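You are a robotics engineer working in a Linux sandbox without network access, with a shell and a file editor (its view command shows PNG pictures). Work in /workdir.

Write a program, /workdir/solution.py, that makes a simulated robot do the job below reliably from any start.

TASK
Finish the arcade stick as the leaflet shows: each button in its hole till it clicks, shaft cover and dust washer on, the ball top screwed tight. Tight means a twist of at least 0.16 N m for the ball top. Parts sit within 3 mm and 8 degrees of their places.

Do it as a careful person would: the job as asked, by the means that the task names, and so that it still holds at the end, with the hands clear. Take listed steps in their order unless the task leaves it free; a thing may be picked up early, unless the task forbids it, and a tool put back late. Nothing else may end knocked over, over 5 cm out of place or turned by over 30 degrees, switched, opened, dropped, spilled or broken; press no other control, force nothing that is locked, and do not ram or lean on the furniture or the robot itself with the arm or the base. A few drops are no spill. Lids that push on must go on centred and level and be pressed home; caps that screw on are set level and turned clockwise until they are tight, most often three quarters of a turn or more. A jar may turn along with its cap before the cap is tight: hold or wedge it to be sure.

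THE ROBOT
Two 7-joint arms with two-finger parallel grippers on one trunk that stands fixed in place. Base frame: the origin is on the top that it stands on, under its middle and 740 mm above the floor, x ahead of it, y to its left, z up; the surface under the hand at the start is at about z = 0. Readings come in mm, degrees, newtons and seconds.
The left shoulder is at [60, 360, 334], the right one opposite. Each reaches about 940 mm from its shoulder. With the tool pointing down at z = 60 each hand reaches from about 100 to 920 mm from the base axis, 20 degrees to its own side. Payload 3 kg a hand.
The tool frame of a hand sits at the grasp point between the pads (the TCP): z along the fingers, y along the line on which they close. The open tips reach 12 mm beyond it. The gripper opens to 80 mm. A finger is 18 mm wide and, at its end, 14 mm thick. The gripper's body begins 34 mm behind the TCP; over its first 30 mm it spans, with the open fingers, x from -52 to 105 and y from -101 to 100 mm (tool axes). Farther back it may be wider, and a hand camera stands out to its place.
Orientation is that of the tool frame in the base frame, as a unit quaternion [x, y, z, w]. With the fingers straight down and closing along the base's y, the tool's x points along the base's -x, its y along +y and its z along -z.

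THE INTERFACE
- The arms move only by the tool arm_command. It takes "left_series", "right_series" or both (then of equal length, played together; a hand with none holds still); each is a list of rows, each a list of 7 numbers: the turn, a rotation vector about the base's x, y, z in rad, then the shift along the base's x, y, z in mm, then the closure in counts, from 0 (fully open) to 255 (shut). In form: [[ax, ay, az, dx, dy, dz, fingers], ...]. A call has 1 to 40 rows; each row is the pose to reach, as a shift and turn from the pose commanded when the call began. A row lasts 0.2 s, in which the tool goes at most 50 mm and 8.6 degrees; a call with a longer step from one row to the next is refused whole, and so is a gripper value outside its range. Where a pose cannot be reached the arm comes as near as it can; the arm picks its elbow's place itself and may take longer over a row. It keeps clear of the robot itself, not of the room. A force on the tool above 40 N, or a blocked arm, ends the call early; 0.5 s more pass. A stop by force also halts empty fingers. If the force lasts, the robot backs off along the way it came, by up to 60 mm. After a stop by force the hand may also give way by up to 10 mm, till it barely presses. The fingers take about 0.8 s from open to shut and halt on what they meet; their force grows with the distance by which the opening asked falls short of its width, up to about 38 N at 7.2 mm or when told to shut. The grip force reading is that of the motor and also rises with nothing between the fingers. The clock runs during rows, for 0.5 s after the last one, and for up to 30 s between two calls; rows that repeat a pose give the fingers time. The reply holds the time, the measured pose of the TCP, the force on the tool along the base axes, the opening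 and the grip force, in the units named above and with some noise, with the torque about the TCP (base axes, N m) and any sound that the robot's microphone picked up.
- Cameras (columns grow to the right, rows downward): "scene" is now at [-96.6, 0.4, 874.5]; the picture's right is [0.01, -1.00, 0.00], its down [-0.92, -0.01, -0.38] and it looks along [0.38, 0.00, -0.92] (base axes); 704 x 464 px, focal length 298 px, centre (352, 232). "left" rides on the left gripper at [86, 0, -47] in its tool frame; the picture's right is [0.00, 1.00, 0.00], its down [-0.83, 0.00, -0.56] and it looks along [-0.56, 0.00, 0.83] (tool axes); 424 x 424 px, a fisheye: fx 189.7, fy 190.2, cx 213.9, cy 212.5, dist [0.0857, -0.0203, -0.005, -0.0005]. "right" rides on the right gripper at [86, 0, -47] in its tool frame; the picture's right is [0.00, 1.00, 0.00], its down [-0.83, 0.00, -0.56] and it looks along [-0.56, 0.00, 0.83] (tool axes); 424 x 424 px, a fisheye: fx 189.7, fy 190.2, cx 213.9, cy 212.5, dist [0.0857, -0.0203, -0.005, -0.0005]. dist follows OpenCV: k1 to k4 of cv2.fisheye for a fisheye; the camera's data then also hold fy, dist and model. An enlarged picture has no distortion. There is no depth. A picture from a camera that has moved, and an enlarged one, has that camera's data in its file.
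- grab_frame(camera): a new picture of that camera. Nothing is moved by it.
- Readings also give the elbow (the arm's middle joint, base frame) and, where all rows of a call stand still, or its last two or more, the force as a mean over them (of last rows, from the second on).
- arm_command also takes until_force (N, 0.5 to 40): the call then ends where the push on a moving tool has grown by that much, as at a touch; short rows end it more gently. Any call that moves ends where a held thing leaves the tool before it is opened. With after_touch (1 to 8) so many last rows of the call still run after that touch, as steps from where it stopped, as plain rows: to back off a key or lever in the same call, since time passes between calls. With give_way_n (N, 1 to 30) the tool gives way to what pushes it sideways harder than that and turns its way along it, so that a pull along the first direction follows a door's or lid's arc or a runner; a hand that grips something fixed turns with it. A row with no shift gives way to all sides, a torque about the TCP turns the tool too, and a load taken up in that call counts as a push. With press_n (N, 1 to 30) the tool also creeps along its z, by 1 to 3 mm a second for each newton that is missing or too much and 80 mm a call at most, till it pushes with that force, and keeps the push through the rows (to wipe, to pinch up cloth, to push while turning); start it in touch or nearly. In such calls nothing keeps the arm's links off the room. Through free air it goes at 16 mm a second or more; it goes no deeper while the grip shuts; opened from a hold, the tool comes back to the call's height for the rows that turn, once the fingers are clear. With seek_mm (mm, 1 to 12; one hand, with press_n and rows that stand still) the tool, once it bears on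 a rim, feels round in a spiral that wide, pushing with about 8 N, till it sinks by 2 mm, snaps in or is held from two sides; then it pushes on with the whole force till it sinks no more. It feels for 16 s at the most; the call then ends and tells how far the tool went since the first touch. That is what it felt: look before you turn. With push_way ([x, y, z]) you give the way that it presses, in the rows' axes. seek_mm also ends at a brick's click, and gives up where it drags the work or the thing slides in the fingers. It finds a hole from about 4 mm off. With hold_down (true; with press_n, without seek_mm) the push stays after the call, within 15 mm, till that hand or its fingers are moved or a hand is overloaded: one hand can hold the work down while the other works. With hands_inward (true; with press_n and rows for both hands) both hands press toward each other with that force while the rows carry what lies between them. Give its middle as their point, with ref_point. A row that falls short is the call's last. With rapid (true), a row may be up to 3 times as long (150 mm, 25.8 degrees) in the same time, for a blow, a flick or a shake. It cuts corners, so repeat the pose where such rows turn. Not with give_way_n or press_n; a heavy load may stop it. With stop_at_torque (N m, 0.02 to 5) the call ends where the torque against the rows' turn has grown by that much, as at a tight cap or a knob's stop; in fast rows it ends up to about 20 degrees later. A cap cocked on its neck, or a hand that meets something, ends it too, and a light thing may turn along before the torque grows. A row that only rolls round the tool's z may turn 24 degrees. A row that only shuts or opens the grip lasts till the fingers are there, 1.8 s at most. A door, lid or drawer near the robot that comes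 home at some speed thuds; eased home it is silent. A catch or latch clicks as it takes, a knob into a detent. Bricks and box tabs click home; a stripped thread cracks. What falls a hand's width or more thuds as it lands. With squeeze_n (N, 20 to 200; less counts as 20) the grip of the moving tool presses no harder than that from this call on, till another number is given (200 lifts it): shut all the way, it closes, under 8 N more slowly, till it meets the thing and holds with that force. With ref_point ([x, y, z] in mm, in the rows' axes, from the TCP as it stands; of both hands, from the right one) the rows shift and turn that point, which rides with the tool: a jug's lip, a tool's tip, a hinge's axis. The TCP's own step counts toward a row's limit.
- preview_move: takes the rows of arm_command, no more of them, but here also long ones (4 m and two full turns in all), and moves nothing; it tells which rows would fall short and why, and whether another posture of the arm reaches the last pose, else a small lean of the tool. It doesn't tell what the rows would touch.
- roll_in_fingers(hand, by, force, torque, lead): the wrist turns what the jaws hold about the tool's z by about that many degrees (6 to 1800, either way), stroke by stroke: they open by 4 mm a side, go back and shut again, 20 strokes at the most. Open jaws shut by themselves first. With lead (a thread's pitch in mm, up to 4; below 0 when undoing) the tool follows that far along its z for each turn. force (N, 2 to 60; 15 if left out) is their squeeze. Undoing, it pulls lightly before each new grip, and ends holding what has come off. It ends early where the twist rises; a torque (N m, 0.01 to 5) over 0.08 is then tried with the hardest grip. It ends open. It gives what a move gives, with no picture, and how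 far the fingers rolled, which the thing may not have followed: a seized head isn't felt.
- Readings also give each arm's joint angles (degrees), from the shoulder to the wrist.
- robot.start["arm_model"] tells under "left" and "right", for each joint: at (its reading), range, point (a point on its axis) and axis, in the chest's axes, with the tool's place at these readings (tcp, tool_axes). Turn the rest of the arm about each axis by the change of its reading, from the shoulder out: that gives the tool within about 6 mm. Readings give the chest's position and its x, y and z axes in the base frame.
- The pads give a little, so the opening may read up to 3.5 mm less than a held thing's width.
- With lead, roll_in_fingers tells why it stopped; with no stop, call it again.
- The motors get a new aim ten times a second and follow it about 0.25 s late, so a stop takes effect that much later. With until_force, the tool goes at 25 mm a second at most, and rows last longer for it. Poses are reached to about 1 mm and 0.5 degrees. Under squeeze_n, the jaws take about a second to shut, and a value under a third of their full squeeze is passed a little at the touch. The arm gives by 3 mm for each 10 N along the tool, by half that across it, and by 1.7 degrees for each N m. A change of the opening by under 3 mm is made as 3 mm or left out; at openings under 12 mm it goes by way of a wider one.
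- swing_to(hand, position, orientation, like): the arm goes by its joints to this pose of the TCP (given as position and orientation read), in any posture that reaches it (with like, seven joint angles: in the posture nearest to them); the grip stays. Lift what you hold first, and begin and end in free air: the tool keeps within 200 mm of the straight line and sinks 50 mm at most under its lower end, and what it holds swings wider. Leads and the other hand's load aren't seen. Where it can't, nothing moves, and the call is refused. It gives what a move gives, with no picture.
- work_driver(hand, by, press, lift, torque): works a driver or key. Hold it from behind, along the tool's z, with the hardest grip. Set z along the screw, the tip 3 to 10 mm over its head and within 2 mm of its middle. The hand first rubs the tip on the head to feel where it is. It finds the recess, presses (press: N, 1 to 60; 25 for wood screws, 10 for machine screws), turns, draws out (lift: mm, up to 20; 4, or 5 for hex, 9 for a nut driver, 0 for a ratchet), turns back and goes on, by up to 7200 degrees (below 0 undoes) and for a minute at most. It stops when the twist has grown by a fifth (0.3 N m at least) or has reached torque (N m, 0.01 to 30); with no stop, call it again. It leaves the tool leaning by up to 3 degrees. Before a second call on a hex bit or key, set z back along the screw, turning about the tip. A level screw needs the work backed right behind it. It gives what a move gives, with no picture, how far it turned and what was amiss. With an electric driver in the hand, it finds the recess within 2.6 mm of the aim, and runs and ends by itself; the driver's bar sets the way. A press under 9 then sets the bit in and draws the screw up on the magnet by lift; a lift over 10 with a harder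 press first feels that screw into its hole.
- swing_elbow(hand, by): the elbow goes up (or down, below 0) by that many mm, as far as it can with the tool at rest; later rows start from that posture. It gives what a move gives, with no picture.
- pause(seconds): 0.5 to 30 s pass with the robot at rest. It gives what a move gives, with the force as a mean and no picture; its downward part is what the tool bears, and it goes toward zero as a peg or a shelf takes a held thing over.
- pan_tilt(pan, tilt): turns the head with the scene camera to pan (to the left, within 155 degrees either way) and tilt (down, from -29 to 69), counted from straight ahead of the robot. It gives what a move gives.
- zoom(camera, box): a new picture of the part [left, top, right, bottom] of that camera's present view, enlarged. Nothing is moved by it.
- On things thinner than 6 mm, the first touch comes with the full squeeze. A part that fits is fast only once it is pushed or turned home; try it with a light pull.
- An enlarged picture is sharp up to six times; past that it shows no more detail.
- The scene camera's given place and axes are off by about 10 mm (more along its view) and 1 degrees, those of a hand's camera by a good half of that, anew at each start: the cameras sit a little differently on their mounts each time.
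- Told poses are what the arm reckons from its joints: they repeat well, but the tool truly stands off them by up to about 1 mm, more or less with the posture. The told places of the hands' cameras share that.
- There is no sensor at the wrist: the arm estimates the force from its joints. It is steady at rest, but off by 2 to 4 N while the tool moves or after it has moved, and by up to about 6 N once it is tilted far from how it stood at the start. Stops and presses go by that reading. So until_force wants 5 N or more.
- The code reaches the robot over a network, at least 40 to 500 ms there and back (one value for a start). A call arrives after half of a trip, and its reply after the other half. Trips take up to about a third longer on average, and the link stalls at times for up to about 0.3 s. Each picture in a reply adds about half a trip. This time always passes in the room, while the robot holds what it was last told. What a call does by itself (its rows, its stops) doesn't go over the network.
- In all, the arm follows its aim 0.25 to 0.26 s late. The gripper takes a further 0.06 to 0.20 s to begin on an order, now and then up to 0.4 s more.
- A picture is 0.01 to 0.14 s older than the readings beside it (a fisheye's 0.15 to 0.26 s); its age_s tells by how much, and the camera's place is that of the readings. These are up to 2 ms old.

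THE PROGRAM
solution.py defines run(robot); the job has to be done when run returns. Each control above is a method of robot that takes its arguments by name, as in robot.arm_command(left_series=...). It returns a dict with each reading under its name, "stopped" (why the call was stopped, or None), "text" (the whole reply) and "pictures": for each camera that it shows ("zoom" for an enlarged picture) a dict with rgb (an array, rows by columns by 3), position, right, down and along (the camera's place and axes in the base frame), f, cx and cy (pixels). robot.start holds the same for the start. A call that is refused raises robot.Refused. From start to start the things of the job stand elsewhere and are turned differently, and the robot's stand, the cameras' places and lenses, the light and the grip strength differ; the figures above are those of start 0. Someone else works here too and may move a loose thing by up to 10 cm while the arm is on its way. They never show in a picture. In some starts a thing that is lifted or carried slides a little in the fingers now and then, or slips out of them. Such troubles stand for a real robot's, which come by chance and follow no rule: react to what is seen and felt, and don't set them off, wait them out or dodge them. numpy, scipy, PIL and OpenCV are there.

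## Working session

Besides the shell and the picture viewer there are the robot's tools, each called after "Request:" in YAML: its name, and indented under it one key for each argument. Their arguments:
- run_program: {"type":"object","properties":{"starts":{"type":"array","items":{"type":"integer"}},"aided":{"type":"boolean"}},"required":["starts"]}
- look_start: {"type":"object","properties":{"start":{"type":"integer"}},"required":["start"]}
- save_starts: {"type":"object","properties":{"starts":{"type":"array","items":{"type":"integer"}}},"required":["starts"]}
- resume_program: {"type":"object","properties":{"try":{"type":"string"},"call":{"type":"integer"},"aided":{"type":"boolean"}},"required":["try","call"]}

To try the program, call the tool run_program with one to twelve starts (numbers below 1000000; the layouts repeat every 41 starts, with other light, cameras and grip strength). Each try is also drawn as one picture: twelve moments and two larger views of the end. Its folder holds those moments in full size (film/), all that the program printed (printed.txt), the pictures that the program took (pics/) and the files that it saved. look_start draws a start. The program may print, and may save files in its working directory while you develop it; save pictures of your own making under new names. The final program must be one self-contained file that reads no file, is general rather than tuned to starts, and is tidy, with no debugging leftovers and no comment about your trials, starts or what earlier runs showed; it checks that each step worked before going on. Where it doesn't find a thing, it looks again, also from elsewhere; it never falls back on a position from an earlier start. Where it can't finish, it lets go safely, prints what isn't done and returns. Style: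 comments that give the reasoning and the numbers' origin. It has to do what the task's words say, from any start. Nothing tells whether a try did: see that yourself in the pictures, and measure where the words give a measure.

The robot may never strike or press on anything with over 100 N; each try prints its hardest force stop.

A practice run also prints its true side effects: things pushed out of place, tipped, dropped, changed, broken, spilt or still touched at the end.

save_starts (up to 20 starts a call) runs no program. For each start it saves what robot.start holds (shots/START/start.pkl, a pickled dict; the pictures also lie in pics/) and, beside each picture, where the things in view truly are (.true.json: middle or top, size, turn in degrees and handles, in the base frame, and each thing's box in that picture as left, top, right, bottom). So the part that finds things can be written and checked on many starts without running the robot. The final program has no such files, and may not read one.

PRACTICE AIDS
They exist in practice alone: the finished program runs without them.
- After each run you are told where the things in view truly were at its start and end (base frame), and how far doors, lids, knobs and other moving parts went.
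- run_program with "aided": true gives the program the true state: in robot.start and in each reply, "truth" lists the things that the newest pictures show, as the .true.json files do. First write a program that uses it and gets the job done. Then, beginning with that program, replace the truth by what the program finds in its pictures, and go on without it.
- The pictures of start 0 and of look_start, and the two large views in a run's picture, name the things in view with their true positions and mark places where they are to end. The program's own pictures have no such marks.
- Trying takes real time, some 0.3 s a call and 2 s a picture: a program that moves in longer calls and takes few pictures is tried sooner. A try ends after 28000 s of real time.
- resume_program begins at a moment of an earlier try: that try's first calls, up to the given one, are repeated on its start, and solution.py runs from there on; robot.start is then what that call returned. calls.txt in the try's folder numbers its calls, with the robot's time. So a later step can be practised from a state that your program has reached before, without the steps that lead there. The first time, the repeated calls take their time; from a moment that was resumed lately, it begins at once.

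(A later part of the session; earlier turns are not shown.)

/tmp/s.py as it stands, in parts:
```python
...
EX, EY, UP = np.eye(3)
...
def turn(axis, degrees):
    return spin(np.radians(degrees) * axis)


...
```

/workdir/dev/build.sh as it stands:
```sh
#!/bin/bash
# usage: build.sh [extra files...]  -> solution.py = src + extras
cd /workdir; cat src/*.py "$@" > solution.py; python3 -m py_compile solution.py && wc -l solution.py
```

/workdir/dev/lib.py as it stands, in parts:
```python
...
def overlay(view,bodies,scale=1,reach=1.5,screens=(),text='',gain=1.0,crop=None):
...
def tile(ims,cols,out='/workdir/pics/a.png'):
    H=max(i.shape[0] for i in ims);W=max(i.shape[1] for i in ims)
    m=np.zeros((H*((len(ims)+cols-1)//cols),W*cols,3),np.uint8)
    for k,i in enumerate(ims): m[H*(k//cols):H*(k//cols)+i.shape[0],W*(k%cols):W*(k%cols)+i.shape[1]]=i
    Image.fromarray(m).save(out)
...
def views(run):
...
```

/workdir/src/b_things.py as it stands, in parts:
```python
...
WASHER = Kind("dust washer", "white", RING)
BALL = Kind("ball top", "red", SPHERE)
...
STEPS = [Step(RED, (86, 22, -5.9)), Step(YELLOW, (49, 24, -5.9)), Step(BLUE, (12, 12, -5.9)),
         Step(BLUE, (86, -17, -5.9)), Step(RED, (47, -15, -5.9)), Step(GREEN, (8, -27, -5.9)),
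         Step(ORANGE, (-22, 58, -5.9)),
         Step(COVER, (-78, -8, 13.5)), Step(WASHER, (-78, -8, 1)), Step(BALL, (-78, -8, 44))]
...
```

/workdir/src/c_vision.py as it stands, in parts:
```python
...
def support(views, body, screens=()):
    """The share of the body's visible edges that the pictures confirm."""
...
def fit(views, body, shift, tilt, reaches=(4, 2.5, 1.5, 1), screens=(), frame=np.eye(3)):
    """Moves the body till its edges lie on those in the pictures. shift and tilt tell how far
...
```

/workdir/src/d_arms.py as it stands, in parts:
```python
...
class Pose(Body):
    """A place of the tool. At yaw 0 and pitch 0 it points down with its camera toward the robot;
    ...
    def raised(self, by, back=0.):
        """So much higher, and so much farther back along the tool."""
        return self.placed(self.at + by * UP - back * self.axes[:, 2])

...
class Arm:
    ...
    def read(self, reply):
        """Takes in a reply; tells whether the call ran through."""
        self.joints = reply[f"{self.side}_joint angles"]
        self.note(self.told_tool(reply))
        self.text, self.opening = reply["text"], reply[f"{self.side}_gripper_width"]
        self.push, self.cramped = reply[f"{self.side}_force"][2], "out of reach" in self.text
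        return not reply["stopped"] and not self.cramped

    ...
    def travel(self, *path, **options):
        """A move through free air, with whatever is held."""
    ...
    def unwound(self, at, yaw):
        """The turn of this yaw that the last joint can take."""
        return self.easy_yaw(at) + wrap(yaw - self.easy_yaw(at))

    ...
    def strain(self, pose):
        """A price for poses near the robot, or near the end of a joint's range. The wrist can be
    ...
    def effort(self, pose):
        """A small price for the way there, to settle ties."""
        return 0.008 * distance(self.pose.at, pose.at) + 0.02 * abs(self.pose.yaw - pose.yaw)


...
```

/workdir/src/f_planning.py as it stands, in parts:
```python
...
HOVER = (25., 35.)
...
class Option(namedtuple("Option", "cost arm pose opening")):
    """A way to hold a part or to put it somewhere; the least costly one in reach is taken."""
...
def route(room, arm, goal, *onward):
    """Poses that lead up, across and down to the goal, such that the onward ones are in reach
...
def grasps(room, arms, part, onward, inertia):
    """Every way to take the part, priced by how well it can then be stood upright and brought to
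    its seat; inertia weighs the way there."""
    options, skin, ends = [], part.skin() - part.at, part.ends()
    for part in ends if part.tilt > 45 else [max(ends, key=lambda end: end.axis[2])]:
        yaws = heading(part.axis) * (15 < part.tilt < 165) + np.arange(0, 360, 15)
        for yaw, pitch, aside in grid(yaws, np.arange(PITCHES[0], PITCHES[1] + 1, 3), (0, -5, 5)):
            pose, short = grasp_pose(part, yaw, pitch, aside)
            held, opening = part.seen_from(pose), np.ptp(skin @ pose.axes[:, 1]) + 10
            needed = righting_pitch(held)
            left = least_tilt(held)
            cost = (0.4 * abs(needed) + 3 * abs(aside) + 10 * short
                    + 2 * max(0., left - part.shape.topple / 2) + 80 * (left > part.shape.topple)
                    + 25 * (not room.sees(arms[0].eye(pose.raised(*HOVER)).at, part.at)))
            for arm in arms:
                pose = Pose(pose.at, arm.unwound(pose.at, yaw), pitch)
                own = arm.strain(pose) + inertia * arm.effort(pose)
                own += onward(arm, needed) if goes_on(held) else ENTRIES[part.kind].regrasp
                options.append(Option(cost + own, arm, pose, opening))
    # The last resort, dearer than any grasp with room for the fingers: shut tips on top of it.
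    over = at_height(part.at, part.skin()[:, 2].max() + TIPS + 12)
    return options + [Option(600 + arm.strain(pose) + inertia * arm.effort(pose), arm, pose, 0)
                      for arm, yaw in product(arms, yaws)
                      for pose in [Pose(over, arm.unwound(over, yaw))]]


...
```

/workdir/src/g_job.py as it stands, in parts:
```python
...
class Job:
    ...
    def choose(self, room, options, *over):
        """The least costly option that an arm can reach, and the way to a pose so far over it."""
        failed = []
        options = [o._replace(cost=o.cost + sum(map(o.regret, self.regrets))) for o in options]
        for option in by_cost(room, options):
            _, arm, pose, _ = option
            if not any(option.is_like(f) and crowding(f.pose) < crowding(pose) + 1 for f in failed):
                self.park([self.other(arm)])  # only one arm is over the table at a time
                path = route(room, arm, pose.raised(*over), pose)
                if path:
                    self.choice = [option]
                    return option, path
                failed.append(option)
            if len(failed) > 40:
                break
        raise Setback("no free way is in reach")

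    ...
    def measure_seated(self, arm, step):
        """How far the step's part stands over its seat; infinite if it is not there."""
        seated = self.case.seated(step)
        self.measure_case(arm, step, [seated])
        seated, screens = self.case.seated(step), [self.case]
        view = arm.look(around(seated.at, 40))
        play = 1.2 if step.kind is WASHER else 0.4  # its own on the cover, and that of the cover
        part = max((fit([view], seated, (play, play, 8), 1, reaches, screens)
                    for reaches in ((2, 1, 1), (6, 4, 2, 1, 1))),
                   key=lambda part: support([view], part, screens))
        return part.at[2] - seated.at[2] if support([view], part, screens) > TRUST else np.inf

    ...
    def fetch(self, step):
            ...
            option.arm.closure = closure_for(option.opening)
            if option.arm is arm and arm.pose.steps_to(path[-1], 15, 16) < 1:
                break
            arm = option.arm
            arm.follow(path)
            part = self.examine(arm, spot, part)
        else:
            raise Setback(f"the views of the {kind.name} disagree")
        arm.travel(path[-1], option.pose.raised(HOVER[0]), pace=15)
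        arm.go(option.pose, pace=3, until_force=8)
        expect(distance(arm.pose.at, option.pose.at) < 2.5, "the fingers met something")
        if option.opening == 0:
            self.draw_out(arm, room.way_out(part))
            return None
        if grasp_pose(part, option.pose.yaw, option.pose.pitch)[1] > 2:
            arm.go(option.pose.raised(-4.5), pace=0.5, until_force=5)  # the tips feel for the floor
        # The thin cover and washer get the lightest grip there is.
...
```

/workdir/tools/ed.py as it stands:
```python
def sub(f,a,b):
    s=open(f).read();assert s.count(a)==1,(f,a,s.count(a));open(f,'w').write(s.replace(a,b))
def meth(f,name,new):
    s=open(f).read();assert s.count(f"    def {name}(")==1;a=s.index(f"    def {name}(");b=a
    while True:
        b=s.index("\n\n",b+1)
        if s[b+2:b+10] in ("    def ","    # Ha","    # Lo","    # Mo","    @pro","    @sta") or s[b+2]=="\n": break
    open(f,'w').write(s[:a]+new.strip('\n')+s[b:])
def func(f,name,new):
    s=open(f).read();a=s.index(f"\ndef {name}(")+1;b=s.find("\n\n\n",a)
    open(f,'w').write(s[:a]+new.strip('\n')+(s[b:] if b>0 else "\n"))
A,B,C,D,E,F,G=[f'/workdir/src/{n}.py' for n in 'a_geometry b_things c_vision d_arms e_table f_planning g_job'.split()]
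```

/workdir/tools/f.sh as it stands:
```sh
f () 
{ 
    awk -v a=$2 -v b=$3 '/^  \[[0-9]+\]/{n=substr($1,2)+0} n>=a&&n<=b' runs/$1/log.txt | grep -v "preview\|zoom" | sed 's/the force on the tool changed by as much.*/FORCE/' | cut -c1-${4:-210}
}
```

```bash
cd /workdir; . tools/f.sh; f 046_start130 144 200 240 | grep -v "^SURVEY\|PROSP\|swi "; echo; f 046_start131 296 341 260| grep -v "^SURVEY\|PROSP\|swi "
```

```text
  [144] 242.0s arm l 4  at [378.1, 178.5, 50.1] f [2.4, 0.4, -0.5] tz 0.08 w 35.6 
  [145] 243.6s arm l 5  at [387.8, 161.8, 82.5] f [1.3, -0.8, 0.5] tz 0.14 w 43.9 
  [146] 245.4s arm l 6  at [387.8, 161.9, 82.4] f [1.3, -0.8, 0.5] tz 0.15 w 43.9 
DROPPED [387.8 161.9  82.4] [([393.0, 171.0, 16.0], 166)]
!!! Setback: dev drop
  [148] 246.3s arm l 1  at [387.8, 161.9, 82.4] f [1.3, -0.8, 0.5] tz 0.14 w 43.9 
  [149] 247.1s arm r 1  at [329.2, -659.6, 400.2] f [-0.8, 0.0, -0.8] tz -0.13 w 44.6 
=== STEP 8 dust washer
  [151] 249.3s arm l 6  at [401.4, 111.1, 199.6] f [2.1, 0.7, 0.0] tz 0.18 w 43.9 
  [152] 253.3s arm l 17  at [329.5, 659.4, 400.3] f [1.0, 0.2, 0.9] tz 0.05 w 43.9 
  [153] 254.5s arm l 3  at [329.6, 659.2, 400.2] f [0.4, -0.1, 0.5] tz 0.1 w 43.9 
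LOCATE [387.72 169.78  23.  ] 1.89 alone 1.0 [22.0, 10.0, 0]
CHOOSE right [387.72 174.78  31.  ] yaw 90 pitch 0.0 cost 35.3 best 6.5 crowd 0.0 way [399, 135, 91]
  [158] 268.3s arm r 11  at [387.9, 174.4, 135.4] f [1.4, -0.3, -1.9] tz -0.02 w 47.9 
  [159] 270.8s arm r 5 {'until_force': 12} at [387.8, 174.5, 91.1] f [0.2, 0.3, -0.9] tz 0.17 w 47.9 
EXAMINE dust washer spot off [-5.28 -1.22  7.  ] true tilt 166 | found dust washer [392.89 170.52  15.76] tilt 14.6 off [-0.11 -0.48 -0.24] true tilt 166 [('dus', 7, 0.55), ('dus', 16, 0.55), ('dus', 12, 0.95)]
CHOOSE right [392.89 170.52  23.76] yaw 0 pitch 0.0 cost 251.5 best 17.5 crowd 0.0 way [135, 135, 83]
  [162] 274.4s arm r 4  at [387.7, 174.3, 134.7] f [-0.5, -1.9, -1.1] tz 0.01 w 47.9 
  [163] 278.0s arm r 15  at [392.8, 171.0, 135.0] f [1.2, -0.3, -0.7] tz -0.01 w 47.9 
  [164] 280.9s arm r 5 {'until_force': 12} at [392.8, 170.1, 83.5] f [1.5, -0.8, -3.4] tz 0.04 w 47.9 
EXAMINE dust washer spot off [-5.28 -1.22  7.  ] true tilt 166 | found dust washer [392.63 170.58  15.51] tilt 13.9 off [-0.37 -0.42 -0.49] true tilt 166 [('dus', 7, 0.56), ('dus', 16, 0.56), ('dus', 12, 0.95)]
CHOOSE right [392.63 170.58  23.51] yaw 0 pitch 0.0 cost 252.4 best 17.4 crowd 0.0 way [135, 135, 83]
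  [167] 285.0s arm r 6  at [394.1, 176.2, 62.5] f [-2.5, -3.0, 22.3] tz 0.29 w 47.9 
  [168] 286.1s arm r 15 {'until_force': 8} at [396.0, 177.8, 65.5] f [1.1, -1.4, -2.0] tz -0.04 w 47.9 stopped in row 3 (right hand): FORCE
!!! Setback: the fingers met something
  [169] 286.9s arm l 1  at [329.6, 659.7, 400.2] f [-0.1, -1.0, 1.4] tz 0.12 w 43.9 
  [170] 287.7s arm r 1  at [395.2, 178.0, 66.2] f [1.1, -0.6, -0.9] tz -0.14 w 47.9 
=== STEP 8 dust washer
  [172] 290.5s arm r 9  at [394.7, 177.8, 298.7] f [1.0, 0.8, -2.0] tz -0.14 w 47.9 
  [173] 295.6s arm r 22  at [329.1, -659.0, 400.2] f [0.8, 1.4, -0.5] tz -0.01 w 47.9 
  [174] 296.8s arm r 3  at [330.3, -659.1, 400.0] f [0.5, 0.5, -0.2] tz 0.01 w 47.9 
LOCATE [387.85 169.89  23.  ] 1.88 alone 1.0 [22.0, 10.0, 0]
CHOOSE right [387.85 174.89  31.  ] yaw 90 pitch 0.0 cost 40.3 best 6.5 crowd 0.0 way [400, 135, 91]
  [179] 312.1s arm r 11  at [387.9, 175.6, 134.6] f [1.1, 0.0, -1.4] tz -0.01 w 47.9 
  [180] 314.7s arm r 5 {'until_force': 12} at [388.0, 174.8, 91.5] f [1.3, -0.6, -1.2] tz -0.08 w 47.9 
EXAMINE dust washer spot off [-5.15 -1.11  7.  ] true tilt 166 | found dust washer [392.89 170.5   15.59] tilt 14.7 off [-0.11 -0.5  -0.41] true tilt 166 [('dus', 7, 0.56), ('dus', 16, 0.55), ('dus', 12, 0.94)]
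  [183] 319.5s arm r 8  at [388.0, 174.6, 300.2] f [0.4, -0.1, -2.1] tz -0.14 w 47.9 
  [184] 324.4s arm r 22  at [329.7, -658.8, 399.3] f [0.3, 1.0, -0.8] tz -0.14 w 47.9 
  [185] 325.6s arm r 3  at [329.4, -659.9, 400.4] f [0.9, 2.3, -0.4] tz -0.1 w 47.9 
CHOOSE left [392.89 170.5   23.59] yaw -15 pitch 0.0 cost 270.3 best 17.6 crowd 0.0 way [399, 135, 83]
  [189] 333.3s arm l 9  at [392.9, 171.3, 135.4] f [-0.9, 0.3, -1.2] tz 0.17 w 47.9 
  [190] 336.2s arm l 5 {'until_force': 12} at [393.2, 170.4, 83.4] f [0.4, -0.9, 1.4] tz 0.27 w 47.9 
EXAMINE dust washer spot off [-5.15 -1.11  7.  ] true tilt 166 | found dust washer [393.5  170.74  15.49] tilt 13.7 off [ 0.5  -0.26 -0.51] true tilt 166 [('dus', 7, 0.56), ('dus', 16, 0.56), ('dus', 12, 0.94)]
CHOOSE left [393.5  170.74  23.5 ] yaw -15 pitch 0.0 cost 253.9 best 18.9 crowd 0.0 way [135, 135, 83]
  [193] 340.3s arm l 6  at [395.3, 171.3, 62.2] f [0.8, 0.1, 0.2] tz 0.16 w 47.9 stopped in row 6 (left hand): the force on the tool passed its limit at 42 N (the readings are from after the stop); the commanded pose is now the measured one
!!! Setback: a move was stopped
  [194] 341.1s arm l 1  at [394.9, 171.1, 62.6] f [0.0, -0.5, -0.2] tz 0.13 w 47.9 
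  [195] 341.9s arm r 1  at [329.7, -659.3, 400.1] f [1.0, -0.6, -0.8] tz -0.06 w 47.9 
=== STEP 8 dust washer
  [197] 344.7s arm l 9  at [394.5, 171.5, 299.7] f [-0.1, -0.7, -0.1] tz -0.13 w 47.9 
  [198] 348.3s arm l 15  at [329.8, 659.4, 400.1] f [0.7, -1.3, 1.0] tz -0.01 w 47.9 
  [199] 349.5s arm l 3  at [329.8, 659.2, 400.1] f [1.6, -1.4, 1.3] tz 0.13 w 47.9 

  [296] 516.5s arm r 3  at [329.7, -659.8, 399.6] f [0.1, -0.6, -0.2] tz 0.04 w 47.0 
CHOOSE left [ 135.66 -111.6   100.27] yaw -90 pitch 0.0 cost 17.5 best 7.5 crowd 0.0 way [220, 220, 129, 129, 129]
  [299] 521.4s arm l 11  at [420.3, 90.6, 219.5] f [0.3, 0.4, 0.8] tz -0.09 w 32.5 
  [300] 523.6s arm l 8  at [418.9, -112.6, 129.3] f [-0.8, 1.7, -0.9] tz 0.07 w 32.5 
  [301] 526.2s arm l 10  at [136.3, -110.9, 129.5] f [2.1, -0.2, 0.5] tz -0.13 w 32.5 
  [302] 527.4s arm l 3 {'until_force': 12} at [135.4, -111.9, 129.1] f [2.5, -0.2, 0.5] tz -0.11 w 32.5 
HELD [-0.68 -0.17  2.93] axis [ 0.02  0.01 -1.  ] support 0.89 off [ 0.24 -0.58 -1.83] true tilt 1
CASE [211.63 -98.21  52.5 ] 4.29 moved [-1.07 -0.08  0.  ] support 0.73
  [305] 529.4s arm l 5  at [134.8, -111.2, 112.6] f [0.8, 0.5, 1.6] tz 0.07 w 32.5 
  [306] 531.8s arm l 13 {'until_force': 8} at [135.0, -110.9, 104.3] f [0.0, 0.0, 0.8] tz -0.07 w 32.5 stopped in row 9 (left hand): FORCE
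  [307] 573.5s rol l 0 {'hand': 'left', 'by': 600, 'torque': 0.24, 'lead': 1} at [134.6, -111.2, 102.0] f [1.9, 0.9, 0.4] tz 0.06 w 50.8 fingers rolled: 600.0 | strokes: 5
  [308] 574.7s arm l 3  at [134.3, -111.2, 103.0] f [2.0, 0.6, 0.0] tz 0.04 w 45.8 
  [309] 617.2s rol l 0 {'hand': 'left', 'by': 600, 'torque': 0.24, 'lead': 1} at [135.0, -110.8, 101.1] f [0.2, -0.1, 0.6] tz 0.04 w 50.8 fingers rolled: 600.0 | strokes: 5
  [310] 618.4s arm l 3  at [134.6, -112.4, 102.8] f [0.8, 0.7, -0.1] tz 0.08 w 45.8 
  [311] 660.8s rol l 0 {'hand': 'left', 'by': 600, 'torque': 0.24, 'lead': 1} at [134.5, -110.2, 100.6] f [1.0, -0.7, -1.0] tz -0.04 w 50.8 fingers rolled: 600.0 | strokes: 5
  [312] 662.0s arm l 3  at [134.1, -112.1, 102.7] f [0.5, 0.1, -1.0] tz 0.03 w 46.0 
  [313] 699.3s rol l 0 {'hand': 'left', 'by': 600, 'torque': 0.24, 'lead': 1} at [133.9, -109.3, 102.7] f [1.2, -0.4, -0.3] tz -0.03 w 50.4 fingers rolled: 352.0 | strokes: 4 | stopped: the twist at the wrist rose to the torque asked for
  [314] 701.1s arm l 6  at [134.3, -112.3, 147.5] f [0.3, 0.2, -0.3] tz -0.1 w 50.4 
CASE [211.33 -97.48  52.5 ] 3.59 moved [-0.3   0.73 -0.  ] support 0.64
SEATED ball top inf off [-0.02 -1.36 -0.5 ] true tilt 0
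!!! Setback: the ball top is not in its seat
  [317] 702.3s arm l 1  at [134.2, -112.3, 147.5] f [0.5, 0.3, -0.2] tz -0.1 w 50.4 
  [318] 703.1s arm r 1  at [330.0, -659.2, 400.3] f [-2.2, -1.3, 0.6] tz 0.02 w 47.0 
=== STEP 9 ball top
  [320] 706.3s arm l 10  at [420.1, -112.2, 147.4] f [0.0, 0.7, -2.4] tz 0.03 w 50.4 
  [321] 713.5s arm l 33  at [419.6, 660.1, 399.9] f [1.2, 0.6, 0.3] tz -0.12 w 50.4 
  [322] 715.1s arm l 5  at [330.2, 659.3, 400.2] f [1.0, -0.2, -0.9] tz 0.14 w 50.4 
  [323] 716.3s arm l 3  at [330.3, 659.3, 400.2] f [1.0, 0.2, -0.9] tz 0.13 w 50.4 
CHOOSE left [ 133.98 -110.36  156.5 ] yaw -96 pitch 0.0 cost 54.0 best 39.0 crowd 0.0 way [399, 156, 156]
  [327] 724.5s arm l 10  at [133.8, -110.4, 156.6] f [0.1, 0.2, -0.7] tz 0.03 w 50.4 
  [328] 725.7s arm l 3 {'until_force': 12} at [133.8, -110.3, 156.6] f [0.5, 0.3, -0.5] tz 0.03 w 50.4 
CASE [210.92 -97.04  52.5 ] 3.61 moved [-0.41  0.44  0.  ] support 0.71
SEATED ball top -1.52 off [-0.42 -0.94 -0.5 ] true tilt 0
  [331] 728.7s arm l 10  at [134.4, -110.0, 103.0] f [0.2, -0.3, 1.5] tz -0.04 w 46.4 
  [332] 741.4s rol l 0 {'hand': 'left', 'by': 600, 'torque': 0.24, 'lead': 1} at [134.0, -110.3, 103.0] f [1.2, -0.3, 1.4] tz -0.03 w 51.2 fingers rolled: 1.0 | strokes: 2 | stopped: the twist at the wrist rose to the torque asked for
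  [333] 743.2s arm l 6  at [133.5, -109.5, 147.2] f [0.6, -1.6, -1.9] tz 0.04 w 51.2 
CASE [210.94 -97.09  52.5 ] 3.66 moved [ 0.02 -0.05  0.  ] support 0.74
SEATED ball top -1.55 off [-0.39 -1.05 -0.5 ] true tilt 0
  [337] 746.8s arm l 10  at [420.3, -109.6, 147.1] f [0.0, -0.6, -0.5] tz -0.04 w 51.2 
  [338] 751.6s arm l 21  at [419.7, 659.7, 400.2] f [1.0, -1.1, -0.9] tz 0.01 w 51.2 
  [339] 753.2s arm l 5  at [329.9, 659.0, 400.1] f [2.6, -0.3, 0.0] tz 0.11 w 51.2 
  [340] 754.4s arm l 3  at [329.7, 660.0, 399.8] f [2.2, -0.3, 0.4] tz 0.09 w 51.2 
!!! done 3 The arcade stick is finished.
CPU 66.865443366
```

```bash
cd /workdir; python3 - <<'EOF'
exec(open('/workdir/dev/lib.py').read())
V=views('046_start131');ims=[]
for n in (255,316,330,335):
    v=V[n]['view'];case=V[n]['case']
    if n==255:
        ims.append(np.array(Image.open('runs/046_start131/v255.jpg').resize((424,424))));continue
    seated=case.seated(STEPS[9]);sc=[case];out=[]
    for reaches in ((2,1,1),(6,4,2,1,1)):
        p=fit([v],seated,(.4,.4,8),1,reaches,sc);out.append(f'{support([v],p,sc):.2f} {np.round(p.at-seated.at,1)}')
    p2=fit([v],seated,(2,2,2),1,(4,2,1,1),sc);out.append(f'{support([v],p2,sc):.2f} {np.round(p2.at-seated.at,1)}')
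    ims.append(overlay(v,[p],screens=sc,text='\n'.join(out)))
tile(ims,4)
EOF
grep -h "SEATED" runs/04[0-6]*/log.txt | awk '{k=$2; v=($2=="shaft"||$2=="dust"||$2=="ball")?$4:$4; n[k]++; if(v=="inf")m[k]++} END{for(k in n)print k,n[k],m[k]+0}'
```

```text
orange 43 0
ball 56 1
shaft 58 0
red 86 0
yellow 43 0
dust 55 0
green 44 0
blue 86 0
```

View /workdir/pics/a.png

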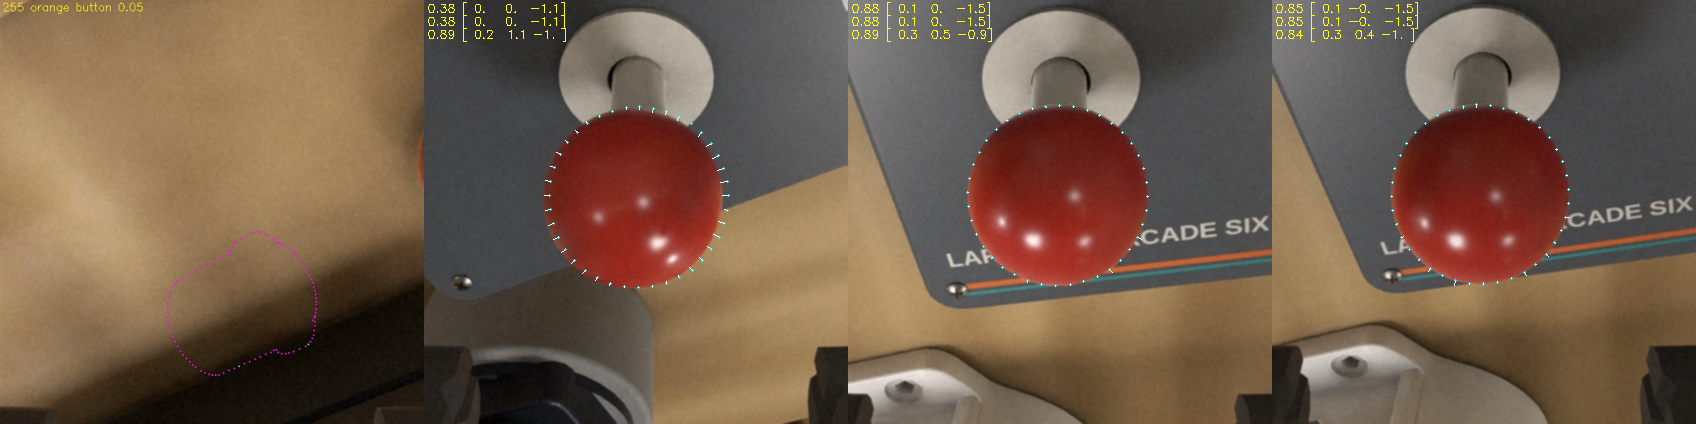

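```bash
cd /workdir; cat > /tmp/e4.py <<'EOF'
exec(open('/workdir/tools/ed.py').read())
sub(G,"path = route(room, arm, pose.raised(*over), pose)","path = route(room, arm, pose.raised(*over), pose.raised(over[0]), pose)")
sub(G,"arm.travel(path[-1], option.pose.raised(HOVER[0]), pace=15)","arm.travel(path[-1], option.pose.raised(HOVER[0]), pace=15, until_force=12)")
sub(G,"        play = 1.2 if step.kind is WASHER else 0.4  # its own on the cover, and that of the cover\n",
"        # The washer has play on the cover, and the ball stands far from the edges just measured.\n        play = 1.2 if step.kind in (WASHER, BALL) else 0.4\n")
sub(F,'''    return options + [Option(600 + arm.strain(pose) + inertia * arm.effort(pose), arm, pose, 0)
                      for arm, yaw in product(arms, yaws)
                      for pose in [Pose(over, arm.unwound(over, yaw))]]
''','''    for arm, yaw, aside in product(arms, yaws, (0, 7)):
        pose = Pose(over + aside * turn(UP, yaw) @ EX, arm.unwound(over, yaw))
        cost = 600 + 3 * aside + arm.strain(pose) + inertia * arm.effort(pose)
        options.append(Option(cost, arm, pose, 0))
    return options
''')
EOF
python3 /tmp/e4.py; awk 'length>100' src/*.py; dev/build.sh dev/hook.py dev/trace.py
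```

```text
1917 solution.py
```

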